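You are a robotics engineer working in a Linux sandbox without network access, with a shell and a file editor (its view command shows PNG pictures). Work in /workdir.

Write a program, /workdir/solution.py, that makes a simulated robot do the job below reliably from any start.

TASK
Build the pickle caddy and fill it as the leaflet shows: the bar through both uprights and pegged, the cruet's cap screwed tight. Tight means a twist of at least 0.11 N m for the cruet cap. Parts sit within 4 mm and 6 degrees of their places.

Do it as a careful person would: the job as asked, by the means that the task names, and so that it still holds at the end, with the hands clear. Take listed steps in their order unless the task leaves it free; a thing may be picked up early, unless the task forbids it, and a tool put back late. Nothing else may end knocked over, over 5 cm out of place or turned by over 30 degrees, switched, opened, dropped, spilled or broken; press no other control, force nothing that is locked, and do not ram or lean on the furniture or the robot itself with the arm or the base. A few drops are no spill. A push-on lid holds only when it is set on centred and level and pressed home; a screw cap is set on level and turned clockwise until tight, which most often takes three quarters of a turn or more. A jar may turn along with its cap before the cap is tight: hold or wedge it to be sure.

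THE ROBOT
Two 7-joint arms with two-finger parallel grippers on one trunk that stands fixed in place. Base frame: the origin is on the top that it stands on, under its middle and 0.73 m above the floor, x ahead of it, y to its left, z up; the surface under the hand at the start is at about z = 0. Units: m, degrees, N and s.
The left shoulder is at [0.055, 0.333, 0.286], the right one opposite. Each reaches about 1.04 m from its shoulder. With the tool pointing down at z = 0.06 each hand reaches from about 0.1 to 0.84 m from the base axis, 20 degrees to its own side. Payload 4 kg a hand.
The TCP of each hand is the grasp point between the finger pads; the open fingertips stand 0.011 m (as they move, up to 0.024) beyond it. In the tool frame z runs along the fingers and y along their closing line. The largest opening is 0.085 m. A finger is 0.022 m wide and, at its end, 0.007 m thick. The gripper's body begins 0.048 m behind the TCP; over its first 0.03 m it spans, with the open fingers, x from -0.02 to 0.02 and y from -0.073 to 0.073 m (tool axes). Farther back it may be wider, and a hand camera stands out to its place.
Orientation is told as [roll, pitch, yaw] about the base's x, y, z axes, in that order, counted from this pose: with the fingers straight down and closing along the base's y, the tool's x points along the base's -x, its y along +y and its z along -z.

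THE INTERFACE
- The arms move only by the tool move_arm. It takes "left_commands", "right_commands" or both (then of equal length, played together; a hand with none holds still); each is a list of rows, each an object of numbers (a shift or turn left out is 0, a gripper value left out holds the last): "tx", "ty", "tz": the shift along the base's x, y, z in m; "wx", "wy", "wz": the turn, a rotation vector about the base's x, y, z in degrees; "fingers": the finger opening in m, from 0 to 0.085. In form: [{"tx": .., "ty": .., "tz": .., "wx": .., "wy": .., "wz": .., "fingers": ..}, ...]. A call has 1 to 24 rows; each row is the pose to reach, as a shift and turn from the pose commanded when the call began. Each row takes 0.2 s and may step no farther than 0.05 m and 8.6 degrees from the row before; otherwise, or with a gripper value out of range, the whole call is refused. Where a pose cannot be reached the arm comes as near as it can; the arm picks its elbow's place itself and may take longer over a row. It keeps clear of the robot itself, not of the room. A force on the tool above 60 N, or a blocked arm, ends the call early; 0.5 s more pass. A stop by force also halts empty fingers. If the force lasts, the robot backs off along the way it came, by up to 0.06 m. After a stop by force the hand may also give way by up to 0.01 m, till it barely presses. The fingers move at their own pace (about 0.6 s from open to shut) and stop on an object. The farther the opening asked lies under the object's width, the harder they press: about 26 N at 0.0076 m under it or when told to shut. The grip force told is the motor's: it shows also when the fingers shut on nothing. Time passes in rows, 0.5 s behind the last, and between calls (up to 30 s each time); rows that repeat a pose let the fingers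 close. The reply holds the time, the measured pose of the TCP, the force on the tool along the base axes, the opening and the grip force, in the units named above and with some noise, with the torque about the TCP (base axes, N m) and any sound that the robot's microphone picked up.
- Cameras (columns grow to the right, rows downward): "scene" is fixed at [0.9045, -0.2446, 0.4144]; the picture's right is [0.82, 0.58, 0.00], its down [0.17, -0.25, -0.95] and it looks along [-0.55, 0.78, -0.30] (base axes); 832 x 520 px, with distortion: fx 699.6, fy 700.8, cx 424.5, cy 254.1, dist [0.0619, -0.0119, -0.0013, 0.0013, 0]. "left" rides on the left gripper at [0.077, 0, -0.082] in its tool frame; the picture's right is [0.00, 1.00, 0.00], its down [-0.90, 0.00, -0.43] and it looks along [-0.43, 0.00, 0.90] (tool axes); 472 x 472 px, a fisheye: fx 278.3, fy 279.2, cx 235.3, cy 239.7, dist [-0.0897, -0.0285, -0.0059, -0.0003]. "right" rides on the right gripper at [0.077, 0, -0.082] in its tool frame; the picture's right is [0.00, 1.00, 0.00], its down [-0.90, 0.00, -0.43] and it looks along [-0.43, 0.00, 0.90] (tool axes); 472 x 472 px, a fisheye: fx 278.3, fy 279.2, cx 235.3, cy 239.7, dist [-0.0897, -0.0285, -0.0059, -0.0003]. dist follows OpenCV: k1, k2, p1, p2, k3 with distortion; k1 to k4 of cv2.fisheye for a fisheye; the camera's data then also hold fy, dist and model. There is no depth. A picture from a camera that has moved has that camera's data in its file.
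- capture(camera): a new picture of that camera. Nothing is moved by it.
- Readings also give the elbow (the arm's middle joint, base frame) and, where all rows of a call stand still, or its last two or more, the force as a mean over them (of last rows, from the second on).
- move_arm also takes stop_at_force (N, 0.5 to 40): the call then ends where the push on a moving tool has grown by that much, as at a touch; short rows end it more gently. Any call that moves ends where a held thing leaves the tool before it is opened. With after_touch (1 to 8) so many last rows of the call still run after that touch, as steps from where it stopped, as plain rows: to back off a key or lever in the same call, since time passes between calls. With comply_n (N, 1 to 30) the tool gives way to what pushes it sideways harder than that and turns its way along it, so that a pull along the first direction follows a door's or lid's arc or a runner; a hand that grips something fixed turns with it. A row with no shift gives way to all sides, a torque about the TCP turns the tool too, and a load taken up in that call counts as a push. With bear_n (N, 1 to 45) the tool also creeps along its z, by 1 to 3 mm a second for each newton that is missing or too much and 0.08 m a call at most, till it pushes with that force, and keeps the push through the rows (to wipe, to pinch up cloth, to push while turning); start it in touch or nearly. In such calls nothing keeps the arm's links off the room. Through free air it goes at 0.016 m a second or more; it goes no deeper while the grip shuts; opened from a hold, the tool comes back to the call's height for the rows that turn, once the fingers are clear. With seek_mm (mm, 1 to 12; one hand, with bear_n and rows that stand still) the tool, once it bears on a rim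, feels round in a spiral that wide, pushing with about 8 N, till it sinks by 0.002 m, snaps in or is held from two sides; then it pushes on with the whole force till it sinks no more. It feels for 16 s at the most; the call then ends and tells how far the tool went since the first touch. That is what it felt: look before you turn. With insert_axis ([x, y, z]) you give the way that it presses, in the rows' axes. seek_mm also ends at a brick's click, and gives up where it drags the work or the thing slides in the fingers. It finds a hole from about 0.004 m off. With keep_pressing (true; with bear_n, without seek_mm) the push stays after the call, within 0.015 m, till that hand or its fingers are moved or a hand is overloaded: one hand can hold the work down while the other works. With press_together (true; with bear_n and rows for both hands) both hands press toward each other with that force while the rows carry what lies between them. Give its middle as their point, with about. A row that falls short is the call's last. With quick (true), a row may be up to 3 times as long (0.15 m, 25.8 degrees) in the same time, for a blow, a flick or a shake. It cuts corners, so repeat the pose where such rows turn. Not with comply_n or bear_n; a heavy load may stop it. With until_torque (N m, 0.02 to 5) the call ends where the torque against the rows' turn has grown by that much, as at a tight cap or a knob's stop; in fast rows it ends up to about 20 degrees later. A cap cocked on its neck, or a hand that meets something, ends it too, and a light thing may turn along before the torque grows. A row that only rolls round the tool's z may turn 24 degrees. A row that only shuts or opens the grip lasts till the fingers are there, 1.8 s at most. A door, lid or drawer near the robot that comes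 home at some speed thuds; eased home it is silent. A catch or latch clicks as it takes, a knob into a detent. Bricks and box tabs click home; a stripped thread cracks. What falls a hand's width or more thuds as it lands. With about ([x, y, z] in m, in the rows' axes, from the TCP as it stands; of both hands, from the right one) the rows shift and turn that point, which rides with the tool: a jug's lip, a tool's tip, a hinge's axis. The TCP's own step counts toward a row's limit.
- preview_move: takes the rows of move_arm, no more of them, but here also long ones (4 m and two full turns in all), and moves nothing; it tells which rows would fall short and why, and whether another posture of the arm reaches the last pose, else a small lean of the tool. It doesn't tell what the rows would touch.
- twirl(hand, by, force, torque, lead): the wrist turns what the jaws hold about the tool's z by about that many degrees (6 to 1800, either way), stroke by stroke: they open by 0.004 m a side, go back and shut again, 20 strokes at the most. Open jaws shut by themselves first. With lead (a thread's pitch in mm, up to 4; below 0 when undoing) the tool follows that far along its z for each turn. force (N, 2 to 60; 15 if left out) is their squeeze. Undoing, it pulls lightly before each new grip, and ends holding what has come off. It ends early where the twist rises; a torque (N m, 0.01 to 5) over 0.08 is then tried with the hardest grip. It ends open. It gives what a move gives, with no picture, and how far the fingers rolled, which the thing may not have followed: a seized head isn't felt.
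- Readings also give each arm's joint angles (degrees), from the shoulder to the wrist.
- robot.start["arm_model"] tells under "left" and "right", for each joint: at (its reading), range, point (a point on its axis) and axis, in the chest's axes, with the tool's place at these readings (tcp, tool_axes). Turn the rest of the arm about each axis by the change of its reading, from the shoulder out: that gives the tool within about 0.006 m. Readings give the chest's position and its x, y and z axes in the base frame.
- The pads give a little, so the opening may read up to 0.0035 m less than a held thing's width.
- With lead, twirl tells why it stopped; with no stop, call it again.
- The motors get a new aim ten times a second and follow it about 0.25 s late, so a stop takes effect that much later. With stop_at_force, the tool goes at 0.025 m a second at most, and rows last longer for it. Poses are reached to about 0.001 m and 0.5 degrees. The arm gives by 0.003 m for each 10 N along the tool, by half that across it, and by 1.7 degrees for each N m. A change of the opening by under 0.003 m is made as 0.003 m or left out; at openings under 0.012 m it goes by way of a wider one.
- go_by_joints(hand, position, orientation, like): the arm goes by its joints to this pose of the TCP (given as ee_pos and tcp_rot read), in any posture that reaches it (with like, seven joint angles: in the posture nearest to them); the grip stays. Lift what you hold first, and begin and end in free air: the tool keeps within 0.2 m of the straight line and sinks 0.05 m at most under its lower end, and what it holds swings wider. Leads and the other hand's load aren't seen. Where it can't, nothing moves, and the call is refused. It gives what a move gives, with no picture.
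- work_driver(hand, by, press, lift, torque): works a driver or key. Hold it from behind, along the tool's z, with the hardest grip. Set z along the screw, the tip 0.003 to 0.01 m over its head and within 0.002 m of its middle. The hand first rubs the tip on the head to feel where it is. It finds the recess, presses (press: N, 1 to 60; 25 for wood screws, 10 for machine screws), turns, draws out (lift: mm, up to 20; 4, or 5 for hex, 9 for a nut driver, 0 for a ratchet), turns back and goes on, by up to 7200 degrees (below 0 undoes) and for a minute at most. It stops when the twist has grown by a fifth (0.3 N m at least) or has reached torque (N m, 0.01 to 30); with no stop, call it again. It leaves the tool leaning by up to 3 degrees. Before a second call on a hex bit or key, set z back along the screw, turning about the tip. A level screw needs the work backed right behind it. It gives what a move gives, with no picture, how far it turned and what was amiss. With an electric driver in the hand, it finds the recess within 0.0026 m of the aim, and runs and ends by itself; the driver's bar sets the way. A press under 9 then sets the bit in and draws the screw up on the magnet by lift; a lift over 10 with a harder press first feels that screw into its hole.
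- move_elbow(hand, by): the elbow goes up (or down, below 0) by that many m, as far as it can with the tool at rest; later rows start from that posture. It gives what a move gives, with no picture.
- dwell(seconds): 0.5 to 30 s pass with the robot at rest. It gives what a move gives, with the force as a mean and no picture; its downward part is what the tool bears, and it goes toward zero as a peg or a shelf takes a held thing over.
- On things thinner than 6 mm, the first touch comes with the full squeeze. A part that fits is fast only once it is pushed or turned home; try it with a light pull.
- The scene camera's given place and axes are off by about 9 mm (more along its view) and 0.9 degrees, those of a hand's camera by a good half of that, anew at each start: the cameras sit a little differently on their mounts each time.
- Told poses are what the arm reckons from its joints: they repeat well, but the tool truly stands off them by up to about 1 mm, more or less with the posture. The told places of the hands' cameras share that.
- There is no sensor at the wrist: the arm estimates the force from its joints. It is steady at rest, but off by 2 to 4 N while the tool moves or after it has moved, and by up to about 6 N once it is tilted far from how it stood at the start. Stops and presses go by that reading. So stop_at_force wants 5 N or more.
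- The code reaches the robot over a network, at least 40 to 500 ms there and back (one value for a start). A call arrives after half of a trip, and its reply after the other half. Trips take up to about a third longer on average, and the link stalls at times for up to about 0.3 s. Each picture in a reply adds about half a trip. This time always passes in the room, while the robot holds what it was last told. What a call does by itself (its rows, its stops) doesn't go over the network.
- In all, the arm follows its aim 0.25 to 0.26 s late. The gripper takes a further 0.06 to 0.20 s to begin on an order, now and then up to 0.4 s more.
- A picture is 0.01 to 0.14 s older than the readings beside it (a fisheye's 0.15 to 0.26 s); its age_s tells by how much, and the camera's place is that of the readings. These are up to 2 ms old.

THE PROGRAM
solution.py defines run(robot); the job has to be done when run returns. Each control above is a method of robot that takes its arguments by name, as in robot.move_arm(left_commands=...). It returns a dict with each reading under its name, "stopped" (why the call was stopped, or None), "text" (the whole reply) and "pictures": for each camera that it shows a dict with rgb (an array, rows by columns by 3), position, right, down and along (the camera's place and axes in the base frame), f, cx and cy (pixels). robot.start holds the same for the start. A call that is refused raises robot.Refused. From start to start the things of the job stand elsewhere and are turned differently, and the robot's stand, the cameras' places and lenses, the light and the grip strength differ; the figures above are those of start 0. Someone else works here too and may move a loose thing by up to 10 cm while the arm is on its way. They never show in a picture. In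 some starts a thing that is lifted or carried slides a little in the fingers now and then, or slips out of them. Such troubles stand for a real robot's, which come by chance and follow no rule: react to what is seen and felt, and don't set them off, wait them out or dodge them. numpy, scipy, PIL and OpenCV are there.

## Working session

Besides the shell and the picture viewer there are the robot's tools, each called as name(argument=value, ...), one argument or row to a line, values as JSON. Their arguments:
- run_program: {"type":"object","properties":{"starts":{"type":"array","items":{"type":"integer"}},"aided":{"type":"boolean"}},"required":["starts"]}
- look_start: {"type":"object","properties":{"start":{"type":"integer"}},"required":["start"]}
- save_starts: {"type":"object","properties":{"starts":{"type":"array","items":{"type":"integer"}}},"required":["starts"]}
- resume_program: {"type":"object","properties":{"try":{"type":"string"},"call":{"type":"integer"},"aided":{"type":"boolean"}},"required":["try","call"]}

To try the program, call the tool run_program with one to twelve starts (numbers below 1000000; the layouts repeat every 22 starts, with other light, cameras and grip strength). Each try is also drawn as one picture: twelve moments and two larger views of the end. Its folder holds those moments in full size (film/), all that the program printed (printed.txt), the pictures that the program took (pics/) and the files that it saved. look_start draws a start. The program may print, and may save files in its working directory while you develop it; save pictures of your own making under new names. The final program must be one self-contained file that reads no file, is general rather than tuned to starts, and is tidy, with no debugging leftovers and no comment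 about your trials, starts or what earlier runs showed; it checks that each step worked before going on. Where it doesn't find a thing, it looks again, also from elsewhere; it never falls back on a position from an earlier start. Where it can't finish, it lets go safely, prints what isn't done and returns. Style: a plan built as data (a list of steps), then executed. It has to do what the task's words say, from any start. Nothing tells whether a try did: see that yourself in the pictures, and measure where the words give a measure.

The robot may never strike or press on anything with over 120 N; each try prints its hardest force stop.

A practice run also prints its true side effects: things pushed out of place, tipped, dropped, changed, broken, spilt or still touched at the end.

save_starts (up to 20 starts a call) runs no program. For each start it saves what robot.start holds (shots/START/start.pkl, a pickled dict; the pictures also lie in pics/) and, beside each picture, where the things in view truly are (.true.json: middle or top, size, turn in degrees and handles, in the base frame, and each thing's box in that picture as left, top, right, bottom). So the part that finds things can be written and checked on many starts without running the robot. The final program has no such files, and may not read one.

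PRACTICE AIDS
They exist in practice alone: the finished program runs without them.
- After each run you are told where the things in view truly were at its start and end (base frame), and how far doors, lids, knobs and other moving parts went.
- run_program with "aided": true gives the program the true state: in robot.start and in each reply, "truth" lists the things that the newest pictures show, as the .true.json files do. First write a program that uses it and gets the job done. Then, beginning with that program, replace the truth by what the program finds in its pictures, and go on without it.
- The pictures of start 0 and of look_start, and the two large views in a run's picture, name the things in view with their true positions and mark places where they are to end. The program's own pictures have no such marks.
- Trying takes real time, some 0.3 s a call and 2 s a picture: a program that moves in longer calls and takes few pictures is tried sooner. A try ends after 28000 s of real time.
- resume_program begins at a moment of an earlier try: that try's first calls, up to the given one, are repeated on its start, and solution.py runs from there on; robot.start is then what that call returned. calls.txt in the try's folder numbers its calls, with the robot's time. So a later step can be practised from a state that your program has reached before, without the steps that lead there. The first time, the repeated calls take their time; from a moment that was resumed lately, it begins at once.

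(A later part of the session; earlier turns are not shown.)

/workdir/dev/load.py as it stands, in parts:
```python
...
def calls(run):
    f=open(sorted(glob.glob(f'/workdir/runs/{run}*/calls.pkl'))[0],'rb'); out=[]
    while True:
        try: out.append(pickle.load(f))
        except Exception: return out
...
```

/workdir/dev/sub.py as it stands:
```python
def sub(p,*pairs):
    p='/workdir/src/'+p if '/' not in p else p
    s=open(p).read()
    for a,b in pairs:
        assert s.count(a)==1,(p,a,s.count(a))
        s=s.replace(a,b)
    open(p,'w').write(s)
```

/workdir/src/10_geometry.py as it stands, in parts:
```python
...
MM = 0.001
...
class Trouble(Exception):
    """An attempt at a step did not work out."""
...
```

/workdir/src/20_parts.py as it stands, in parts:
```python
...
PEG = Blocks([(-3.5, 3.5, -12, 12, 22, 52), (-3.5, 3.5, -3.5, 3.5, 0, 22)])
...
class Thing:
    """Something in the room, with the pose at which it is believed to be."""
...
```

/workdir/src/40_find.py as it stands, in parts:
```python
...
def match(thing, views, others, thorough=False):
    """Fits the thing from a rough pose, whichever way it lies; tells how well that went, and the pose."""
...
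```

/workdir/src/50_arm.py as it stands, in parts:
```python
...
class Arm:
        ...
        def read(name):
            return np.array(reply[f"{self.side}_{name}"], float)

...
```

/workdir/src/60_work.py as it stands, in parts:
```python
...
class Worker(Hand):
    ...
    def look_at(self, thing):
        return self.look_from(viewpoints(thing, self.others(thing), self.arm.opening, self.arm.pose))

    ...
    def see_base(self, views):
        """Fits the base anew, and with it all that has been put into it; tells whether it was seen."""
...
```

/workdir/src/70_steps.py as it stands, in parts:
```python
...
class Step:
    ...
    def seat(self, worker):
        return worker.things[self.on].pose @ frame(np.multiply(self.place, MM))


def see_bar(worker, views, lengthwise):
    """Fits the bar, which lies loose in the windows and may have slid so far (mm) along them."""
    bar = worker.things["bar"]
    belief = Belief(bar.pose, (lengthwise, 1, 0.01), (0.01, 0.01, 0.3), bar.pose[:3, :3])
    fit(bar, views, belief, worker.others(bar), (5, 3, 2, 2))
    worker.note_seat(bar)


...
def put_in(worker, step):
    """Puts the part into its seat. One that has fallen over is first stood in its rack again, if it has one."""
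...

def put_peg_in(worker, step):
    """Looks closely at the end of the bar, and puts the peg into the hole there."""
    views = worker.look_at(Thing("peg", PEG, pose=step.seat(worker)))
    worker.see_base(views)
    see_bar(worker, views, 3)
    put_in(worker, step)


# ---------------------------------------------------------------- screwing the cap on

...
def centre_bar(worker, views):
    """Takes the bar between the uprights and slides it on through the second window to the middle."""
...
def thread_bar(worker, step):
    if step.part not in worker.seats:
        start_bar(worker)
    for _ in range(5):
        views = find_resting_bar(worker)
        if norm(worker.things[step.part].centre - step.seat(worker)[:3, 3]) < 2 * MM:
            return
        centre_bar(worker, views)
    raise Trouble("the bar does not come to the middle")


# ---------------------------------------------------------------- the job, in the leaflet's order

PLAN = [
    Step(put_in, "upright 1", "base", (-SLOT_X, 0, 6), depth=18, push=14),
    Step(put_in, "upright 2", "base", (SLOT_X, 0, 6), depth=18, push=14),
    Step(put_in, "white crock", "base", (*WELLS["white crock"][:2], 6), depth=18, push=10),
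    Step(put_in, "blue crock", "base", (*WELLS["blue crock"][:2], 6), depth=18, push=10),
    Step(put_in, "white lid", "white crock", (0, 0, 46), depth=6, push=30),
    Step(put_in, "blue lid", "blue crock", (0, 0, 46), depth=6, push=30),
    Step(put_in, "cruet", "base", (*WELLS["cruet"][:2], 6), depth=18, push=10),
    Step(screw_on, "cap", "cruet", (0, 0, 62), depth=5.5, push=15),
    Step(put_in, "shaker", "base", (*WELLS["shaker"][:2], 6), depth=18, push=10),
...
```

```bash
cd /workdir/dev; python3 - <<'EOF'
from sub import sub
sub('70_steps.py',('''def put_peg_in(worker, step):
    """Looks closely at the end of the bar, and puts the peg into the hole there."""
    views = worker.look_at(Thing("peg", PEG, pose=step.seat(worker)))
    worker.see_base(views)
    see_bar(worker, views, 3)
    put_in(worker, step)


''',''),
('''    raise Trouble("the bar does not come to the middle")
''','''    raise Trouble("the bar does not come to the middle")


def put_peg_in(worker, step):
    """Looks closely at the end of the bar, which has to stand out far enough, and puts the peg into the hole there."""
    for _ in range(3):
        views = worker.look_at(Thing("peg", PEG, pose=step.seat(worker)))
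        worker.see_base(views)
        see_bar(worker, views, 3)
        if abs(worker.seats["bar"][0, 3]) < 2.8 * MM:
            break
        centre_bar(worker, views)
    put_in(worker, step)
'''))
EOF
cd ..; f(){ grep -B$3 -A$4 -m1 -e "$2" runs/$1/log.txt | grep -v "dwel\|capt" | sed -E 's/ \(-?[0-9]+( -?[0-9]+){6}\)//; s/ T\([^)]*\)//' | cut -c1-170; echo; }; f 030_start43 "TROUBLE" 14 16;  f 030_start60 "TROUBLE" 14 22; f 030_start64 "TROUBLE" 12 22
```

```text
  #89 move 14  t163 (347.4 346.4 156.0) (0.2 0.1 130.0) F(0.4 -0.6 -0.1) op65.1 
LOCATE 0.84 white crock (346.3 346.2 38.0) T0.0 err(-0.7 -0.8 0.0) trueT0 sc(89 84 26 24) cpu0
TAKE white crock cost1.5 grip[0, 0, 38] tilt10 roll-8>-4
  #92 move 9  t168 (356.9 347.9 107.7) (-0.1 -10.0 -167.9) F(-0.1 -1.1 2.3) op74.0 
  #95 move 2  t171 (353.8 349.2 99.2) (-0.1 -10.1 -157.3) F(-0.4 -1.3 1.2) op74.0 
  #96 move 8 stop_a=8 t173 (348.3 346.7 59.9) (0.1 -9.9 -157.2) F(1.4 -1.1 1.2) op74.0 
  #97 move 1  t174 (348.2 346.8 59.9) (0.1 -9.9 -157.2) F(1.4 -1.1 1.1) op48.1 
  #98 move 1  t175 (348.2 346.7 59.8) (0.1 -9.9 -157.2) F(1.4 -1.1 1.2) op74.0 
!!!! TROUBLE the fingers did not close on the white crock as they should
RECOVER 
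  #99 move 3  t176 (352.4 348.7 89.5) (0.1 -9.9 -157.2) F(0.0 -0.7 -0.3) op74.0 
FIND_STRAYS set()
  #100 move 3  t178 (346.2 346.7 155.8) (0.1 -0.1 -170.2) F(1.5 0.4 0.0) op74.0 
  #103 move 6  t182 (332.5 379.0 150.0) (16.2 -8.1 -131.1) F(1.3 0.4 -1.6) op74.0 
LOCATE 0.76 white crock (284.5 277.7 38.0) T0.0 err(-0.5 -0.3 0.0) trueT0 sc(33 32 34 32 32 33) cpu2
  #106 move 6  t188 (284.3 278.4 155.4) (-0.3 0.1 -169.8) F(1.0 -0.3 0.4) op74.0 
  #109 move 6  t191 (298.5 310.9 148.8) (5.7 -17.0 -130.8) F(0.5 -2.2 2.7) op74.0 

  #210 move 6  t335 (483.2 260.9 163.3) (-16.0 -8.0 131.4) F(-1.5 -0.4 -2.6) op24.5 
LOCATE 0.62 cruet (496.7 295.9 49.0) T0.0 err(-0.3 -1.1 -0.0) trueT0 sc(15 16 23 29 15 27) cpu8
TAKE cruet cost1.5 grip[0, 0, 41] tilt10 roll-36>-44
  #213 move 12  t349 (486.6 291.5 114.0) (0.1 9.8 -153.3) F(-2.3 0.1 2.1) op64.3 
  #216 move 2  t351 (490.4 290.6 104.5) (-0.2 10.1 -141.5) F(-1.9 0.3 -1.2) op64.3 
  #217 move 8 stop_a=8 t353 (494.8 293.5 66.1) (-0.2 10.1 -142.0) F(-3.4 0.1 -0.7) op64.3 
  #218 move 1  t355 (494.8 293.5 66.0) (-0.2 10.1 -142.0) F(-3.4 0.1 -0.3) op45.1 
TAKE cruet (496.9 295.6 49.0) T0.0 err(-0.1 -1.4 -0.0) trueT0 sc(49 51) cpu0
  #219 move 4  t356 (494.6 293.8 90.0) (-0.3 10.0 -142.0) F(-0.6 0.8 -3.6) op45.1 
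  #220 move 15  t358 (497.2 343.4 164.1) (0.4 9.8 -136.0) F(-2.3 -0.2 -0.9) op38.4 ['stopped in row 4 (left hand): the held thing left the tool; the commanded pose is now
!!!! TROUBLE the cruet slipped out of the fingers
RECOVER 
  #221 move 2  t359 (493.7 340.2 193.5) (0.3 10.0 -136.1) F(0.7 0.2 -1.7) op38.4 
FIND_STRAYS set()
  #222 move 2  t361 (499.0 345.3 168.5) (0.2 -0.1 -129.8) F(-0.3 0.6 0.1) op38.4 
  #225 move 14  t366 (499.4 345.8 168.1) (-0.3 -0.1 129.8) F(-0.1 -0.1 -0.2) op38.4 
LOCATE 0.57 cruet (497.9 231.1 22.9) T90.0 err(-0.1 -2.9 -0.1) trueT90 sc(56 48 62 35 30 52) cpu6
  #228 move 5  t376 (498.3 230.5 142.1) (0.1 -0.3 110.0) F(0.0 -0.7 -1.4) op38.4 
  #231 move 14  t380 (498.0 230.5 142.4) (0.3 0.1 -149.8) F(0.5 -1.0 0.9) op38.4 
LOCATE 0.60 cruet (498.2 233.1 22.9) T90.0 err(0.2 -0.9 -0.1) trueT90 sc(32 34 67 28 31 32) cpu8
SET_RIGHT cruet
TAKE cruet cost10.8 grip[0, 0, 41] tilt45 roll63>115
  #234 move 19  t396 (495.3 185.0 66.3) (8.9 -44.8 75.4) F(-2.4 -0.6 -1.3) op64.3 

LOCATE 0.64 cruet (359.3 327.8 49.0) T0.0 err(-0.7 -0.2 0.0) trueT0 sc(67 64 15 16) cpu1
TAKE cruet cost2.1 grip[0, 0, 41] tilt10 roll76>65
  #233 move 3  t403 (354.7 338.4 114.6) (0.0 10.1 113.3) F(0.8 0.1 1.2) op64.3 
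  #236 move 1  t406 (356.9 336.4 104.5) (0.1 10.1 107.0) F(0.3 0.8 0.5) op64.3 
  #237 move 8 stop_a=8 t408 (357.8 330.7 65.9) (-0.1 10.0 106.7) F(-0.1 0.0 0.6) op64.3 
  #238 move 1  t409 (357.8 330.4 65.9) (-0.1 10.0 106.7) F(0.2 0.0 0.9) op45.6 
TAKE cruet (359.1 328.1 49.0) T0.0 err(-0.9 0.1 0.0) trueT0 sc(72 68) cpu0
  #239 move 5  t411 (358.1 330.4 89.9) (-0.1 10.0 106.7) F(0.2 0.6 -0.9) op45.6 
  #240 move 21  t413 (386.0 454.4 119.6) (-0.1 9.8 133.8) F(0.6 -0.6 0.4) op36.9 ['stopped in row 7 (left hand): the held thing left the tool; the commanded pose is now t
!!!! TROUBLE the cruet slipped out of the fingers
RECOVER 
  #241 move 2  t414 (382.2 458.8 149.5) (-0.2 9.8 133.7) F(1.5 0.8 -0.3) op36.9 
FIND_STRAYS set()
  #242 move 2  t416 (388.2 452.7 167.6) (0.4 0.1 130.0) F(0.0 -0.8 -0.3) op36.9 
  #245 move 14  t421 (389.2 452.4 168.4) (-0.2 -0.2 -129.9) F(-0.3 0.0 -0.2) op36.9 
LOCATE 0.57 cruet (430.3 383.3 35.0) T90.0 err(0.3 0.3 -0.0) trueT90 sc(59 60 60 22 35 23) cpu8
  #248 move 3  t433 (429.3 382.6 154.2) (-0.2 0.2 -149.9) F(-1.0 -0.3 0.4) op36.9 
  #251 move 14  t438 (430.1 383.3 154.7) (0.0 -0.3 110.0) F(1.6 -0.6 -1.8) op36.9 
LOCATE 0.54 cruet (430.3 383.3 35.0) T90.0 err(0.3 0.3 -0.0) trueT90 sc(57 36 31 58 31 53) cpu6
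SET_RIGHT cruet
TAKE cruet cost13.1 grip[0, 0, 41] tilt6 roll16>137
  #254 move 10  t450 (434.2 389.9 97.8) (6.0 -0.1 176.4) F(0.8 -0.7 0.5) op64.0 
```

```bash
cd /workdir; for r in 030_start56 030_start61 030_start62; do awk '/==== STEP cap/{f=1} /^INSERT/{if(f){exit}} f' runs/$r/log.txt | grep -v "^  #\|SEE_BASE\|FIND_STRAYS" | sed -E 's/ sc\(.*//' | cut -c1-150; echo; done
```

```text
==== STEP cap call 257 t474
LOCATE 0.66 cap (152.9 343.2 11.3) T130.8 err(-0.1 -0.8 -0.7) trueT133
SET_RIGHT cap
GET_HELP False cap (152.9 343.2 11.3) T130.8 err(-0.1 -0.8 -0.7) trueT133
TAKE cap cost29.0 grip[0, 0, 9] tilt45 roll-35>106
!!!! TROUBLE the cap is no longer where it was
RECOVER 
LOCATE 0.64 cap (152.8 343.2 10.9) T130.8 err(-0.2 -0.8 -1.1) trueT133
SET_RIGHT cap
GET_HELP False cap (152.8 343.2 10.9) T130.8 err(-0.2 -0.8 -1.1) trueT133
GET_HELP False cap (152.8 343.2 10.9) T130.8 err(-0.2 -0.8 -1.1) trueT133
!!!! TROUBLE the cap cannot be reached
RECOVER 
LOCATE 0.59 cap (153.6 343.0 12.4) T131.5 err(0.6 -1.0 0.4) trueT133
SET_RIGHT cap
GET_HELP True cap (361.5 352.0 28.5) T89.9 err(208.5 8.0 16.5) trueT133
LOCATE 0.63 cap (360.1 348.6 27.7) T90.0 err(1.1 -1.4 -0.3) trueT90
SET_RIGHT cap
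TAKE cap cost19.5 grip[0, 0, 9] tilt47 roll86>65
TAKE cap (359.7 348.7 26.7) T89.4 err(0.7 -1.3 -1.3) trueT90
SEE_LOAD True slide-0.0 cap (362.4 352.5 50.3) T0.2 err(0.4 1.5 -0.7) trueT1 inhand(5.6 0.2 31.3)(-40.5 -0.1 -40.5)
LOCATE 0.74 cap (361.4 348.5 26.0) T0.0 err(0.4 -0.5 0.0) trueT0
TAKE cap cost2.8 grip[0, 0, 8] tilt0 roll-13>-20
TAKE cap (361.4 348.6 26.0) T0.0 err(0.4 -0.4 0.0) trueT0
SEE_LOAD True slide0.0 cap (496.0 729.8 127.9) T0.3 err(1.0 -0.2 -0.1) trueT0 inhand(0.6 0.3 26.1)(-0.1 0.0 -57.3)

==== STEP cap call 291 t502
LOCATE 0.81 cap (179.0 366.4 14.0) T0.0 err(1.0 0.4 0.0) trueT0
SET_RIGHT cap
!!!! TROUBLE the fingers did not close on the cap as they should
RECOVER 
LOCATE 0.78 cap (169.2 306.4 14.0) T0.0 err(1.2 0.4 -0.0) trueT0
LOCATE 0.79 cap (169.2 306.2 14.0) T0.0 err(1.2 0.2 -0.0) trueT0
SET_RIGHT cap
!!!! TROUBLE the cap slipped out of the fingers
RECOVER 
LOCATE 0.76 cap (149.2 305.2 11.2) T136.9 err(-0.8 -0.8 -0.8) trueT133
LOCATE 0.66 cap (150.7 305.8 12.3) T130.6 err(0.7 -0.2 0.3) trueT133
SET_RIGHT cap
TAKE cap cost31.9 grip[0, 0, 9] tilt59 roll170>-78
TAKE cap (150.6 306.0 12.0) T129.8 err(0.6 -0.0 -0.0) trueT133
!!!! TROUBLE there is no free way for the hand
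RECOVER 
SEE_LOAD True slide-0.0 cap (150.5 307.2 36.8) T129.8 err(0.5 1.2 -0.2) trueT133 inhand(8.1 0.9 23.4)(-54.4 -0.2 -17.9)
LOCATE 0.69 cap (155.7 316.9 11.6) T130.7 err(0.7 -0.1 -0.4) trueT133
SET_RIGHT cap
TAKE cap cost26.3 grip[0, 0, 9] tilt59 roll-168>-78
TAKE cap (155.8 316.9 11.6) T129.5 err(0.8 -0.1 -0.4) trueT133
SEE_LOAD True slide0.1 cap (373.7 330.4 55.7) T25.0 err(0.7 0.4 -0.3) trueT28 inhand(9.0 0.8 23.7)(-54.5 0.2 -17.7)
LOCATE 0.78 cap (364.2 333.7 26.0) T0.0 err(0.2 -0.3 -0.0) trueT0
TAKE cap cost2.8 grip[0, 0, 8] tilt0 roll-11>-18
TAKE cap (363.9 333.8 26.0) T0.0 err(-0.1 -0.2 0.0) trueT0
SEE_LOAD True slide0.0 cap (467.4 631.3 127.8) T0.4 err(0.4 0.3 -0.2) trueT0 inhand(-1.0 0.1 26.4)(0.4 -0.0 -57.3)

==== STEP cap call 233 t407
LOCATE 0.79 cap (155.1 358.5 18.0) T33.7 err(0.1 0.5 -2.0) trueT29
SET_RIGHT cap
GET_HELP True cap (343.7 385.0 24.3) T0.2 err(188.7 27.0 4.3) trueT29
LOCATE 0.81 cap (344.7 384.8 26.0) T0.0 err(0.7 0.8 -0.0) trueT0
TAKE cap cost3.0 grip[0, 0, 8] tilt0 roll-36>-39
TAKE cap (344.7 384.7 26.0) T0.0 err(0.7 0.7 -0.0) trueT0
SEE_LOAD True slide0.0 cap (375.8 609.5 128.1) T0.4 err(-0.2 0.5 0.1) trueT0 inhand(0.6 0.5 26.2)(-0.0 0.4 -57.3)
```

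```bash
cd /workdir; awk '/==== STEP cap/{f=1} /==== DONE cap/{exit} f' runs/030_start62/log.txt | grep "TURN_CAP\|INSERT\|IS_SEAT" | cut -c1-150; grep -h "TURN_CAP" runs/030_*/log.txt | wc -l; for d in runs/030_*; do echo -n "${d:14}: "; grep "TURN_CAP" $d/log.txt | awk '{printf "%s/%s ",$3,$5}'; echo; done;  awk '/==== STEP cap/{f=1} /^TAKE cap/{if(f){exit}} f' runs/030_start61/log.txt | grep -v "dwel\|capt" | sed -E 's/ T\([^)]*\)//' | cut -c1-170 | sed -n 6,48p
```

```text
INSERT height -0.2 sc(79 77) cpu0
IS_SEATED True cap (375.1 610.1 100.5) T0.0 err(0.1 1.1 0.5) trueT0 sc(79) cpu0
TURN_CAP twist 0.030 angle 90 [(113.0, 0.055, 0), (-77.0, 0.1, 0)] sc(83) cpu0
TURN_CAP twist 0.060 angle 90 [(113.0, 0.055, 0), (-167.0, 0.099, 0)] sc(84) cpu0
TURN_CAP twist 0.000 angle 90 [(111.0, 0.055, 0), (103.0, 0.099, 0)] sc(84) cpu0
TURN_CAP twist 0.030 angle 90 [(111.0, 0.055, 0), (13.0, 0.098, 0)] sc(80) cpu0
TURN_CAP twist 0.010 angle 90 [(110.0, 0.055, 0), (-76.0, 0.097, 0)] sc(84) cpu0
TURN_CAP twist 0.030 angle 90 [(109.0, 0.055, 0), (-166.0, 0.096, 0)] sc(84) cpu0
TURN_CAP twist 0.030 angle 90 [(109.0, 0.055, 0), (104.0, 0.096, 0)] sc(85) cpu0
TURN_CAP twist 0.030 angle 90 [(107.0, 0.055, 0), (14.0, 0.095, 0)] sc(85) cpu0
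TURN_CAP twist 0.090 angle 45 [(95.0, 0.055, 0), (-76.0, 0.094, 0)] sc(83) cpu0
TURN_CAP twist 0.070 angle 45 [(73.0, 0.055, 0), (-111.0, 0.094, 0)] sc(84) cpu0
TURN_CAP twist 0.060 angle 45 [(45.0, 0.055, 0), (-140.0, 0.094, 0)] sc(84) cpu0
TURN_CAP twist 0.060 angle 45 [(15.0, 0.055, 0), (-170.0, 0.094, 0)] sc(85) cpu0
TURN_CAP twist 0.170 angle 45 [(-8.0, 0.055, 0), (162.0, 0.094, 0)] sc(85) cpu0
TURN_CAP twist 0.090 angle 45 [(-37.0, 0.055, 0), (132.0, 0.094, 0)] sc(85) cpu0
TURN_CAP twist 0.100 angle 45 [(-67.0, 0.055, 0), (102.0, 0.094, 0)] sc(82) cpu0
TURN_CAP twist 0.210 angle 45 [(-98.0, 0.055, 0), (71.0, 0.094, 0)] sc(84) cpu0
IS_SEATED True cap (373.7 610.4 94.0) T0.0 err(-0.3 1.4 -0.0) trueT0 sc(82) cpu0
146
40: -0.200/90 0.070/90 0.030/90 0.050/90 -0.050/90 -0.050/90 0.260/90 0.150/90 0.090/45 0.140/45 0.170/45 
41: 0.020/90 0.010/90 0.010/90 -0.010/90 -0.010/90 0.020/90 0.040/90 0.020/90 0.090/45 0.120/45 0.120/45 0.190/45 0.160/45 
43: 0.010/90 0.000/90 0.000/90 0.050/90 0.040/90 0.000/90 0.000/90 0.020/90 0.040/45 0.090/45 0.130/45 0.150/45 
47: -0.010/90 0.000/90 0.000/90 -0.010/90 -0.010/90 0.030/90 0.010/90 0.050/90 0.110/45 0.120/45 0.160/45 0.150/45 
56: -0.020/90 0.020/90 0.010/90 0.000/90 0.020/90 -0.030/90 0.010/90 0.080/90 0.140/45 0.190/45 
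58: 0.010/90 0.000/90 -0.010/90 0.000/90 0.010/90 0.010/90 0.020/90 0.080/90 0.150/45 0.080/45 0.160/45 
59: 0.010/90 -0.030/90 0.010/90 0.030/90 0.000/90 0.030/90 0.020/90 0.060/90 0.110/45 0.210/45 0.200/45 
60: 0.020/90 0.010/90 -0.070/90 0.030/90 0.010/90 0.090/90 0.000/90 0.050/90 0.070/45 0.050/45 0.260/45 0.190/45 
61: 0.020/90 0.010/90 0.010/90 -0.030/90 0.010/90 0.040/90 0.060/90 0.080/90 0.140/45 0.140/45 
62: 0.030/90 0.060/90 0.000/90 0.030/90 0.010/90 0.030/90 0.030/90 0.030/90 0.090/45 0.070/45 0.060/45 0.060/45 0.170/45 0.090/45 0.100/45 0.210/45 
63: 0.020/90 0.060/90 -0.010/90 -0.010/90 0.040/90 0.010/90 0.000/90 0.090/90 0.130/45 0.110/45 0.010/45 0.110/45 0.100/45 0.090/45 0.190/45 
64: -0.010/90 0.010/90 -0.030/90 0.000/90 -0.040/90 -0.010/90 0.010/90 0.090/90 0.060/45 0.070/45 0.090/45 0.130/45 0.150/45 
SET_RIGHT cap
  #298 move 18  t527 (299.7 850.3 279.7) (-0.2 -0.1 -10.2) F(-1.1 0.6 -0.6) op55.1 (-50 40 36 58 -22 88 -91) 
  #299 go_b 0 positi=[0.4, -0.22, 0.33] orient=[-0.0, 0.0, -0.0] like=[18, 7, 0, 95, 0, 78, 162] t529 (300.3 849.5 279.7) (-0.2 -0.1 -10.2) F(-0.4 -0.4 0.0) op55.1 (-50 4
  #300 move R 18  t533 (194.5 356.8 77.1) (0.2 14.9 -31.8) F(0.6 -0.1 1.5) op50.2 (72 64 -2 45 -13 68 80) 
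  #301 move 0 by=0.1 t534 (300.4 849.5 279.7) (-0.2 -0.1 -10.2) F(-0.2 -0.6 0.3) op55.1 (-50 40 36 58 -22 88 -91) ['right hand out of reach, approached as far as the arm 
  #302 move R 1  t535 (192.3 358.3 68.1) (0.2 15.0 -31.8) F(0.2 0.6 -0.1) op50.2 (72 64 -3 45 -13 67 80) 
  #303 move R 9 stop_a=8 t538 (183.9 363.6 28.2) (-0.3 15.1 -31.9) F(0.8 -0.2 0.5) op50.2 (72 68 -3 44 -13 65 80) 
  #304 move R 1  t539 (183.8 363.8 28.3) (-0.3 15.1 -31.9) F(0.9 -0.2 0.3) op24.1 (72 68 -3 44 -13 65 80) 
  #305 move R 1  t540 (183.8 363.8 28.3) (-0.3 15.1 -31.9) F(0.8 -0.3 0.3) op50.2 (72 68 -3 44 -13 65 80) 
!!!! TROUBLE the fingers did not close on the cap as they should
  #306 move R 3  t541 (191.0 359.9 57.8) (-0.2 15.1 -31.9) F(1.6 -1.9 -0.3) op50.2 (72 65 -3 44 -13 67 80) 
  #307 move R 9  t543 (190.3 360.0 247.2) (-0.2 15.1 -31.9) F(2.6 0.2 1.6) op50.2 (72 61 -4 18 -11 96 72) ['right hand out of reach, approached as far as the arm can: row
  #308 move R 17  t548 (400.2 -220.1 329.6) (0.0 -0.2 -0.2) F(0.9 -1.8 0.1) op50.2 (17 7 -1 95 0 78 162) 
RECOVER 
  #309 move 3  t550 (300.6 850.3 310.0) (-0.2 -0.1 -10.2) F(-2.3 -0.8 -1.0) op55.1 (-50 40 36 52 -22 93 -92) 
FIND_STRAYS set()
  #310 move 14  t554 (216.5 382.2 143.4) (-16.4 -6.7 -88.9) F(-1.5 0.3 -1.6) op55.1 (-9 11 13 135 -3 52 -65) 
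  #313 move 8  t558 (218.9 350.5 143.9) (-14.6 -11.0 -148.6) F(-1.6 -0.1 -1.1) op55.1 (2 10 -1 136 8 51 -39) 
LOCATE 0.78 cap (169.2 306.4 14.0) T0.0 err(1.2 0.4 -0.0) trueT0 sc(47 39 35 38 42 60) cpu1
  #316 move 3  t562 (207.4 290.1 143.7) (-10.0 -15.0 -169.1) F(-2.1 0.4 -1.6) op55.1 (9 10 -10 136 4 52 -32) 
  #319 move 8  t566 (208.4 322.2 144.6) (-13.4 -12.3 -108.3) F(-0.5 -0.9 0.8) op55.1 (-3 9 6 138 -7 51 -56) 
LOCATE 0.79 cap (169.2 306.2 14.0) T0.0 err(1.2 0.2 -0.0) trueT0 sc(82 79 38 35 55 46) cpu1
SET_RIGHT cap
  #322 move 17  t579 (299.9 850.3 279.3) (-0.2 0.2 -10.1) F(-0.1 -1.3 -0.6) op55.1 (-49 41 36 58 -22 88 -91) 
  #323 go_b 0 positi=[0.4, -0.22, 0.33] orient=[-0.0, 0.0, -0.0] like=[18, 7, 0, 95, 0, 78, 162] t580 (299.7 849.6 279.6) (-0.2 0.3 -10.1) F(-1.6 -0.3 -1.0) op55.1 (-49 4
  #324 move R 17  t584 (180.5 292.5 77.7) (-0.1 15.2 -52.9) F(0.2 -0.9 1.1) op50.2 (73 50 -0 74 -16 48 64) 
  #325 move 0 by=0.1 t585 (299.7 849.6 279.6) (-0.2 0.3 -10.1) F(-1.7 0.0 -0.8) op55.1 (-49 40 36 58 -22 88 -91) ['right hand out of reach, approached as far as the arm c
  #326 move R 1  t586 (178.9 293.6 67.8) (0.0 15.3 -52.8) F(1.5 -0.4 -0.6) op50.2 (73 51 -1 74 -16 46 65) 
  #327 move R 9 stop_a=8 t590 (172.1 301.4 28.4) (0.1 14.8 -52.7) F(-0.3 -1.1 -0.1) op50.2 (74 55 -1 74 -16 43 64) 
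  #328 move R 1  t591 (172.1 301.3 29.6) (0.1 14.9 -53.2) F(-0.9 -0.7 3.3) op32.0 (74 55 -1 74 -16 43 64) 
  #329 move R 4  t593 (172.0 301.2 52.6) (0.1 14.8 -53.2) F(1.2 -0.5 -1.7) op32.0 (74 53 -1 73 -16 45 63) 
  #330 move R 11  t595 (280.5 321.7 82.2) (-0.3 14.9 -67.9) F(1.0 -2.2 0.5) op24.1 (68 56 4 60 -18 55 55) ['stopped in row 6 (right hand): the held thing left the tool; t
!!!! TROUBLE the cap slipped out of the fingers
  #331 move R 3  t596 (283.6 314.8 110.9) (-0.1 14.9 -67.8) F(0.6 -1.1 -1.4) op24.1 (68 53 4 60 -17 57 55) 
  #332 move R 7  t598 (283.5 314.0 279.8) (-0.1 14.8 -67.9) F(-1.4 0.3 0.7) op24.1 (67 48 4 41 -14 82 48) 
  #333 move R 15  t602 (399.6 -220.0 330.7) (0.0 0.1 -0.1) F(-0.4 1.5 0.3) op24.1 (20 7 2 95 -0 78 162) 
RECOVER 
  #334 move 2  t603 (299.6 849.7 309.8) (-0.1 0.3 -10.1) F(-0.7 0.0 -0.9) op55.1 (-50 40 36 53 -22 93 -92) 
FIND_STRAYS set()
  #335 move 17  t607 (306.2 315.6 118.2) (-18.3 0.6 -110.3) F(-0.7 -1.2 -1.9) op55.1 (15 23 8 123 2 52 -78) 
  #338 move 4  t610 (290.7 354.4 118.6) (-6.8 -16.5 -89.0) F(-0.9 -1.6 -0.5) op55.1 (-16 18 9 132 -21 45 -48) 
LOCATE 0.76 cap (149.2 305.2 11.2) T136.9 err(-0.8 -0.8 -0.8) trueT133 sc(35 25 32 27 30 38) cpu2
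  #341 move 6  t616 (188.4 288.8 141.7) (-17.1 -5.1 -128.9) F(-3.1 -1.7 -0.8) op55.1 (16 8 -4 139 2 50 -72) 
```

```bash
cd /workdir; ls dev; cat src/50_arm.py
```

```text
_res.py
a1.py
a2.py
calls.py
drop.py
e1.py
e2.py
e3.py
e4.py
e5.py
e6.py
e7.py
e8.py
ehead.py
load.py
m1.py
m2.py
m3.py
m4.py
mini.py
mkloads.py
mkres.py
prev.py
rec.py
show.py
sl.py
slides.py
stats.py
sub.py
t1.py
t10.py
t11.py
t12.py
t13.py
t14.py
t15.py
t16.py
t17.py
t18.py
t19.py
t2.py
t20.py
t21.py
t22.py
t23.py
t3.py
t30.py
t31.py
t32.py
t4.py
t5.py
t5h.py
t7.py
t8.py
t9.py
tl.py
trace.py
v.py
v1.py
x1.py
# ---------------------------------------------------------------- moving an arm

POINTING_DOWN = np.diag([-1.0, 1.0, -1.0])
WIDE_OPEN = 85 * MM


def tool_axes(yaw, lean=(0, 0, 0)):
    return turn(lean) @ turn(yaw * Z) @ POINTING_DOWN


def backed(tool, distance):
    return shifted(tool, -distance * tool[:3, 2])


def mirrored(pose):
    mirror = np.diag([1, -1, 1, 1])
    return mirror @ pose @ mirror


def gap_between(a, b):
    """The distance and the angle between two poses."""
    return norm(b[:3, 3] - a[:3, 3]), norm(turn_vector(b[:3, :3] @ a[:3, :3].T))


def line(start, end, step=45 * MM, angle=8 * DEG):
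    """Poses along the straight way from start (left out) to end."""
    distance, rotation = gap_between(start, end)
    count = max(1, int(np.ceil(max(distance / step, rotation / angle))))
    shift, spin = end[:3, 3] - start[:3, 3], turn_vector(end[:3, :3] @ start[:3, :3].T)
    return [frame(start[:3, 3] + shift * k / count, turn(spin * k / count) @ start[:3, :3])
            for k in range(1, count + 1)]


def rows_through(poses, step=45 * MM, angle=8 * DEG):
    """Evenly paced poses along a chain of poses, the first left out; they halt at its sharp corners."""
    rows, passed = [poses[0]], []
    for pose in (pose for a, b in zip(poses, poses[1:]) for pose in line(a, b, step / 6, angle / 6)):
        distance, rotation = gap_between(rows[-1], pose)
        chord = unit(pose[:3, 3] - rows[-1][:3, 3])
        cut = max((norm(np.cross(chord, other[:3, 3] - rows[-1][:3, 3])) for other in passed), default=0)
        if distance > step or rotation > angle or cut > 3 * MM:
            rows.append(passed[-1])
            passed = []
        passed.append(pose)
    rows.append(poses[-1])
    paced = []
    for before, row, after in zip(rows, rows[1:], rows[2:]):
        arriving, leaving = row[:3, 3] - before[:3, 3], after[:3, 3] - row[:3, 3]
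        sharp = norm(arriving) > 15 * MM and angle_between(arriving, leaving) > 40 * DEG
        paced += [row, row] if sharp else [row]
    return paced + line(rows[-2], rows[-1], 0.4 * step)


class Arm:
    """The readings and the moves of one arm. The right one is told as seen in a mirror, where it is a left one."""

    def __init__(self, robot, side):
        self.robot, self.side = robot, side
        self.signs = np.ones(6) if side == "left" else np.array([1, -1, 1, -1, 1, -1])
        self.note(robot.start)

    def note(self, reply):
        def read(name):
            return np.array(reply[f"{self.side}_{name}"], float)

        shift, spin = np.split(self.signs, 2)
        rotation = Rotation.from_euler("xyz", spin * read("tcp_rot"), degrees=True).as_matrix()
        self.pose = frame(shift * read("ee_pos"), rotation @ POINTING_DOWN)
        self.force, self.torque = shift * read("wrist_force"), spin * read("torque")
        self.opening, self.stopped = float(read("opening")), reply["stopped"]

    def _commands(self, poses, opening):
        rows = []
        for pose in poses:
            step = np.r_[pose[:3, 3] - self.pose[:3, 3], turn_vector(pose[:3, :3] @ self.pose[:3, :3].T) / DEG]
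            rows.append(dict(zip(("tx", "ty", "tz", "wx", "wy", "wz"), map(float, self.signs * step))))
            if opening is not None:
                rows[-1]["fingers"] = float(np.clip(opening, 0, WIDE_OPEN))
        return {f"{self.side}_commands": rows}

    def play(self, poses, opening=None, **options):
        """Plays the poses as rows; tells whether all of them ran."""
        while poses:
            rows, poses = poses[:24], poses[24:]
            self.note(self.robot.move_arm(**self._commands(rows, opening), **options))
            if self.stopped:
                return False
            if poses:
                poses = line(self.pose, poses[0]) + poses[1:]
        return True

    def move(self, pose, step=45 * MM, opening=None, **options):
        return self.play(line(self.pose, pose, step), opening, **options)

    def set_opening(self, opening):
        self.play([self.pose], opening)

    def take_posture(self, pose, joints):
        """Goes to the pose by the joints, in the posture nearest to these angles."""
        angles = Rotation.from_matrix(pose[:3, :3] @ POINTING_DOWN).as_euler("xyz", degrees=True)
        position, orientation = np.split(self.signs * np.r_[pose[:3, 3], angles], 2)
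        self.note(self.robot.go_by_joints(hand=self.side, position=position.tolist(), orientation=orientation.tolist(),
                                          like=joints))

    def raise_elbow(self):
        self.note(self.robot.move_elbow(hand=self.side, by=0.1))

    def rest(self, seconds=0.5):
        self.note(self.robot.dwell(seconds=seconds))
```

```bash
cd /workdir/dev; cat > t33.py <<'EOF'
import re,sys,glob,numpy as np
for d in sorted(glob.glob('/workdir/runs/%s*'%sys.argv[1])):
    rel=[];tw=[]
    try: L=open(d+'/log.txt').read().split('\n')
    except Exception: continue
    for l in L:
        m=re.match(r'TURN_CAP twist (\S+) angle (\d+) \[(.*)\]',l)
        if m:
            ts=sorted(eval('['+m.group(3)+']'),key=lambda t:t[1])
            if len(ts)==2: rel.append(ts[0][0]-ts[1][0]); tw.append(float(m.group(1)))
    if not rel: continue
    import pickle
    f=open(d+'/calls.pkl','rb'); last=None
    while True:
        try: n,k,r=pickle.load(f)
        except Exception: break
        if n=='capture' and not isinstance(r,str):
            T={x['name']:x for x in r.get('truth') or []}
            if 'soy cruet' in T and 'cruet cap' in T: last=T['soy cruet']['yaw']-T['cruet cap']['yaw']
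    u=np.degrees(np.unwrap(np.radians(rel+[last]))); u-=u[0]
    print(d[-7:],' '.join('%.0f'%x for x in u[7:]),'| twists',tw[7:])
EOF
python3 t33.py 030; python3 t33.py 028
```

```text
start40 616 699 720 720 721 | twists [0.15, 0.09, 0.14, 0.17]
start41 627 708 710 712 713 719 720 | twists [0.02, 0.09, 0.12, 0.12, 0.19, 0.16]
start43 616 700 709 715 719 719 | twists [0.02, 0.04, 0.09, 0.13, 0.15]
start47 621 703 720 720 720 720 | twists [0.05, 0.11, 0.12, 0.16, 0.15]
start56 619 708 720 720 | twists [0.08, 0.14, 0.19]
start58 616 700 712 717 720 | twists [0.08, 0.15, 0.08, 0.16]
start59 611 699 710 711 711 | twists [0.06, 0.11, 0.21, 0.2]
start60 618 701 719 720 719 720 | twists [0.05, 0.07, 0.05, 0.26, 0.19]
start61 625 709 720 720 | twists [0.08, 0.14, 0.14]
start62 623 701 714 715 715 720 721 721 721 720 | twists [0.03, 0.09, 0.07, 0.06, 0.06, 0.17, 0.09, 0.1, 0.21]
start63 621 708 715 715 718 720 720 720 721 | twists [0.09, 0.13, 0.11, 0.01, 0.11, 0.1, 0.09, 0.19]
start64 621 701 711 718 720 720 721 | twists [0.09, 0.06, 0.07, 0.09, 0.13, 0.15]
start37 621 700 717 717 720 720 720 720 720 720 719 719 | twists [0.0, 0.11, 0.15, -0.01, 0.05, 0.1, 0.09, 0.09, 0.06, 0.07, 0.19]
start38 616 704 720 720 | twists [0.07, 0.15, 0.17]
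start39 626 709 720 721 721 | twists [0.12, 0.11, 0.13, 0.2]
start40 613 699 709 720 720 720 719 720 720 719 | twists [0.02, -0.03, 0.01, 0.46, 0.09, 0.02, -0.03, 0.0, 0.13]
start41 624 706 710 712 719 719 720 | twists [0.07, 0.08, 0.09, 0.17, 0.1, 0.13]
start42 625 705 720 720 719 720 720 720 720 | twists [0.06, 0.1, 0.16, 0.11, 0.05, 0.09, 0.11, 0.13]
start47 623 706 720 721 | twists [0.05, 0.15, 0.17]
start51 625 707 720 721 720 | twists [0.1, 0.12, 0.15, 0.16]
start55 612 699 708 713 713 720 | twists [0.07, 0.14, 0.05, 0.07, 0.15]
start57 622 707 719 720 719 | twists [0.08, 0.08, 0.2, 0.15]
```

```bash
cd /workdir; cat src/55_plan.py; cat dev/t11.py
```

```text
# ---------------------------------------------------------------- reach and room of the left hand

SHOULDER = np.array([0.055, 0.333, 0.286])
UPPER_ARM, FOREARM, HAND_LENGTH = 0.421, 0.314, 0.309
SHORTEST_SPAN, LONGEST_SPAN = 0.275, 0.718
APPROACH = 50 * MM


def polar(tool):
    """The wrist's bearing, radius and height about the shoulder, the tool's roll and its lean."""
    wrist = backed(tool, HAND_LENGTH)[:3, 3] - SHOULDER
    lean = swing(-Z, tool[:3, 2])
    yaw = heading(-lean.T @ tool[:3, 0])
    return np.r_[heading(wrist), norm(wrist[:2]), wrist[2], wrap(heading(wrist) - yaw - np.pi),
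                 turn(-yaw * Z) @ turn_vector(lean)]


def from_polar(values):
    bearing, radius, height, roll = values[:4]
    rotation = turn((bearing - roll - np.pi) * Z) @ tool_axes(0, values[4:])
    return backed(frame(SHOULDER + radius * level(bearing) + height * Z, rotation), -HAND_LENGTH)


def column_gap(tool):
    """How near the hand comes to an arm's column. The robot keeps it off them as if it were wide open."""
    near = [axis for axis in SHOULDER[:2] * [(1, 1), (1, -1)] if norm(tool[:2, 3] - axis) < 0.3]
    return min((norm(hand_points(tool, WIDE_OPEN)[:, :2] - axis).min() for axis in near), default=1) - COLUMN.high[0]


def strain(tool):
    """How awkward a pose is for the arm; infinite where it is out of reach."""
    wrist = backed(tool, HAND_LENGTH)[:3, 3] - SHOULDER
    span = norm(wrist)
    if not SHORTEST_SPAN < span < LONGEST_SPAN or tool[2, 2] > -np.cos(63 * DEG):
        return np.inf
    droop = np.arccos((span ** 2 + FOREARM ** 2 - UPPER_ARM ** 2) / (2 * span * FOREARM))
    bend = angle_between(turn(droop * unit(np.cross(Z, wrist))) @ wrist, tool[:3, 2])
    roll, gap = polar(tool)[3], column_gap(tool)
    if bend > 108 * DEG or abs(roll) > 172 * DEG or abs(heading(wrist)) > 125 * DEG or gap < 8 * MM:
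        return np.inf
    stretch = ramp(span, 0.66, LONGEST_SPAN) + ramp(span, 0.32, SHORTEST_SPAN)
    return (roll / (130 * DEG)) ** 4 + stretch ** 2 + 3 * ramp(gap, 15 * MM, 8 * MM)


@functools.cache
def hand_skin(millimetres):
    """Points all over the hand at that opening."""
    points = []
    for box in hand_boxes(millimetres * MM):
        ends = np.reshape(box, (3, 2))
        step = np.interp(ends[2, 1], (-250, -165, -60, -10), (24, 14, 7, 4))
        grid = np.stack(np.meshgrid(*(np.linspace(a, b, int((b - a) / step) + 2) for a, b in ends)), axis=-1)
        points.append(grid[np.any((grid == ends[:, 0]) | (grid == ends[:, 1]), axis=-1)])
    return np.vstack(points) * MM


def hand_points(tool, opening):
    return carry(tool, hand_skin(round(opening / MM)))


def gaps(points, things, enough=20 * MM):
    """How near the points come to each thing, as far as that is under enough."""
    found = [enough]
    low, high = points.min(axis=0), points.max(axis=0)
    for thing in things:
        if box_distance(thing.centre, low, high) < thing.solid.radius + enough:
            seen = local(thing.pose, points)
            near = seen[np.all((seen > thing.solid.low - enough) & (seen < thing.solid.high + enough), axis=1)]
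            found.append(thing.solid.distance(near).min(initial=enough))
    return np.array(found)


def crowding(points, things):
    """How closely things crowd round the points; infinite where one touches."""
    found = gaps(points, things, 12 * MM)
    return np.inf if found.min() < 0.9 * MM else 3 * np.sum((1 - found / (12 * MM)) ** 2)


def route(start, goal, body, things, margin=14 * MM):
    """Poses from start to goal, round the shoulder and just high enough for the body to pass."""
    a, b = polar(start), polar(goal)
    count = int(max(gap_between(start, goal)[0] / (20 * MM), norm((b - a)[3:]) / (9 * DEG))) + 2
    ways, lifts = np.linspace(a, b, count), []

    def raised(values, lift):
        height = values[2] + lift
        radius = np.clip(values[1], *np.sqrt(np.maximum(np.square([SHORTEST_SPAN, 0.727]) - height ** 2, 0)))
        return from_polar(np.r_[values[0], radius, height, values[3:]])

    for values in ways:
        clear = (lift for lift in np.arange(0, 0.3, 10 * MM)
                 if gaps(carry(raised(values, lift), body), things, margin).min() >= margin)
        lifts.append(next(clear, None))
    if None in lifts:
        raise Trouble("there is no free way for the hand")
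    rising = np.minimum(np.maximum.accumulate(lifts), np.maximum.accumulate(lifts[::-1])[::-1])
    lifts = np.max([rising, np.r_[rising[1:], 0], np.r_[0, rising[:-1]]], axis=0)
    return [start] + [raised(values, lift) for values, lift in zip(ways, lifts)] + [goal]


def viewpoints(thing, others, opening, near):
    """Two tool poses from which the camera sees the thing closely and from different sides."""
    point, offers, chosen = thing.centre, [], []
    leans = [np.zeros(3)] + [tilt * DEG * level(way) for tilt in (18, 36) for way in spread(0, 2 * np.pi, 45 * DEG)]
    for yaw, lean, distance in itertools.product(spread(0, 2 * np.pi, 20 * DEG), leans, (70 * MM, 110 * MM)):
        tool = backed(frame(point, tool_axes(yaw, lean)), distance + min(thing.solid.radius, 70 * MM))
        cost = strain(tool) + (norm(lean) / (20 * DEG)) ** 2 + 10 * distance
        if cost < np.inf:
            offers.append((cost + 4 * (not marks_facing(thing, carry(tool, CAMERA_PLACE))), tool))
    for _ in range(2):
        roll = polar(chosen[-1] if chosen else near)[3]
        for _, tool in sorted(offers, key=lambda offer: offer[0] + 0.4 * abs(polar(offer[1])[3] - roll)):
            eye = carry(tool, CAMERA_PLACE)
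            sight = np.linspace(point, eye, 40)[6:]
            apart = all(angle_between(eye - point, carry(other, CAMERA_PLACE) - point) > 27 * DEG for other in chosen)
            in_sight = apart and gaps(sight, others).min() > 8 * MM
            if in_sight and gaps(hand_points(tool, opening), others).min() > 16 * MM:
                chosen.append(tool)
                break
    return chosen


# ---------------------------------------------------------------- ways to hold the parts

ALL_ROUND, FINELY_ROUND = tuple(range(0, 360, 15)), tuple(range(0, 360, 5))
BY_FACES, BY_EDGES = (90, 270), (0, 180)
SLANTS = sorted({side * slant for slant in (0, 10, 15, 20, 32, 45, 57, 72, 90, 105, 120, 135) for side in (1, -1)})


@dataclass(frozen=True)
class Grip:
    """A point of a part between the pads, how far the tips reach past it, and the part's width there (mm)."""
    point: tuple
    depth: float
    width: float
    spins: tuple = ALL_ROUND
    cost: float = 0.0

    @property
    def opening(self):
        return min(WIDE_OPEN, (self.width + 18) * MM)

    def tool(self, spin, slant):
        """The tool's pose in the part's axes."""
        over = frame(np.multiply(self.point, MM), tool_axes(0, slant * DEG * Y))
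        return frame(rotation=turn(spin * DEG * Z)) @ backed(over, fingertip(self.width * MM) - self.depth * MM)

    def bite(self, solid, slant):
        """The area (square mm) over which a pad bears on the part."""
        pad = np.array(list(itertools.product(spread(-11, 11, 1), [self.width / 2 - 1.5], spread(-38, 0, 1))))
        points = carry(self.tool(self.spins[0], slant), pad * MM + fingertip(self.width * MM) * Z)
        return np.sum(solid.distance(points) < 0)


GRIPS = {
    CROCK: [Grip((0, 0, 38), 10, 56)],
    CRUET: [Grip((0, 0, 41), 9, 46)],
    SHAKER: [Grip((0, 0, 66), 12, 34), Grip((0, 0, 62), 6, 34, cost=1)],
    LID: [Grip((0, 0, 20), 6.5, 15.6), Grip((0, 0, 21), 3, 15.6, cost=3), Grip((0, 0, 6), 2, 56, cost=8)],
    CAP: [Grip((0, 0, 8), 5.5, 32), Grip((0, 0, 9), 3, 32, FINELY_ROUND, 2), Grip((0, 0, 9), 0, 32, FINELY_ROUND, 5)],
    UPRIGHT: [Grip((0, 0, 125), 20, 56, BY_EDGES), Grip((0, 0, 123), 19, 10, BY_FACES, 6),
              Grip((0, 0, 80), 3.5, 56, BY_EDGES, 7), Grip((0, 0, 85), -2.9, 56, BY_EDGES, 7),
              Grip((0, 0, 85), -6, 56, BY_EDGES, 8)],
    PEG: [Grip((0, 0, 44), 5.5, 7, BY_FACES), Grip((0, 0, 45), 5.5, 24, BY_EDGES, 3),
          Grip((0, 0, 38), 2, 24, BY_EDGES, 7), Grip((0, 0, 28), -4.7, 24, BY_EDGES, 8),
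          Grip((0, 0, 25), -8.1, 24, BY_EDGES, 9)],
    BAR: [Grip((along, 0, 0), 5, 16, (0, 180), abs(along) / 15) for along in (0, 35, -35, 65, -65, 90, -90)],
}


@dataclass
class Hold:
    """How to take a thing to a goal: the grip, and the tool's poses where it takes and where it leaves it."""
    cost: float
    grip: Grip
    take: np.ndarray
    leave: np.ndarray
    goal: np.ndarray


def easy_poses(thing, grip, slant, others, opening):
    """The least awkward few tool poses for that grip on the thing, each with its cost."""
    tools = [thing.pose @ grip.tool(spin, slant) for spin in grip.spins]
    found = []
    costs = [strain(tool) + strain(backed(tool, APPROACH)) + 12 * (1 + tool[2, 2]) ** 2 for tool in tools]
    for cost, tool in sorted(zip(costs, tools), key=lambda offer: offer[0]):
        if cost == np.inf or (len(found) > 2 and cost > sorted(c for c, _ in found)[2]):
            break
        swept = np.vstack([hand_points(tool, grip.width * MM), hand_points(shifted(tool, 20 * MM * Z), grip.width * MM)]
                          + [hand_points(backed(tool, share * APPROACH), opening) for share in (0, 0.5, 1)])
        cost += crowding(swept, others)
        if cost < np.inf and thing.distance(hand_points(tool, opening)).min() > 2 * MM:
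            found.append((cost, tool))
    return found


def find_hold(thing, goals, others, grips, avoid=(), most_slant=180):
    """The best way to take the thing, in one grip, to the first of the goals that it can be taken to; or None."""
    @functools.cache
    def takes(grip, slant):
        """Tool poses that are like one to avoid cost more."""
        def tried(tool):
            return sum(all(np.less(gap_between(tool, pose), (20 * MM, 25 * DEG))) for pose in avoid)

        found = easy_poses(thing, grip, slant, others, grip.opening) if grip.bite(thing.solid, slant) > 15 else []
        return [(cost + 4 * tried(tool) ** 2, tool) for cost, tool in found]

    slants = [slant for slant in SLANTS if abs(slant) <= most_slant]
    offers = [(grip.cost + abs(slant) / 9, grip, slant) for grip in grips for slant in slants]
    for goal in goals:
        chosen = None
        for base_cost, grip, slant in sorted(offers, key=lambda offer: offer[0]):
            if chosen and base_cost > chosen.cost:
                break
            leaves = takes(grip, slant) and easy_poses(thing.at(goal), grip, slant, others, (grip.width + 9) * MM)
            for (a, take), (b, leave) in itertools.product(takes(grip, slant), leaves):
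                rolling = abs(polar(take)[3] - polar(leave)[3]) * (0.2 + 2 * norm(leave[:2, 2]))
                if chosen is None or base_cost + a + b + rolling < chosen.cost:
                    chosen = Hold(base_cost + a + b + rolling, grip, take, leave, goal)
        if chosen:
            return chosen
    return None
from load import *
import re
col=lambda t:(norm(hand_points(t,WIDE_OPEN)[:,:2]-SHOULDER[:2]).min()-0.05)*1000
for run in sys.argv[1:]:
    R=Run(run); log=open(glob.glob(f'/workdir/runs/{run}/log.txt')[0]).read()
    k=log.index('SET_RIGHT cap'); call=int(re.search(r'#(\d+)',log[k:]).group(1))
    i0=max(c for c in R.caps if c<call)
    T=R.things(i0); cap=T['cap']; V=[R.view(c) for c in R.caps if c<call][-2:]
    w=Worker.__new__(Worker); w.things=T; w.failed_takes=[]; w.seats={}; w.load=None
    w.locate(cap,V); pose=cap.pose
    print(run,np.round(cap.centre*1e3),round(tilt_of(cap.pose)/DEG),'axis',np.round(cap.pose[:3,2],2),flush=True)
    def tell(name,hold,t0,f=lambda p:p):
        if not hold: return print('  ',name,'none','%.1fs'%(time.time()-t0),flush=True)
        t=f(hold.take); print('  ',name,'cost %.1f'%hold.cost,hold.grip.point,hold.grip.depth,'tcp',np.round(t[:3,3]*1e3),'wrist',np.round(backed(t,.309)[:3,3]*1e3),'roll %.0f'%(polar(hold.take)[3]/DEG),'col %.0f'%col(t),'bite %.0f'%hold.grip.bite(CAP,angle_between(-t[:3,2],cap.pose[:3,2])/DEG),'goal tilt',round(tilt_of(hold.goal)/DEG),'%.1fs'%(time.time()-t0),flush=True)
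    for yaw in (0,4,8,11):
        cap.pose=pose@frame(rotation=turn(yaw*DEG*Z))
        H={n:o.at(mirrored(o.pose)) for n,o in T.items()}; twin=H['cap']; others=[o for o in H.values() if o is not twin]
        t0=time.time(); tell('helper',find_hold(twin,map(mirrored,w.better_rests(cap,HELPER_REACH)),others,GRIPS[CAP]),t0,mirrored)
    t0=time.time(); tell('left',find_hold(cap,w.better_rests(cap),w.others(cap),GRIPS[CAP]),t0)
```

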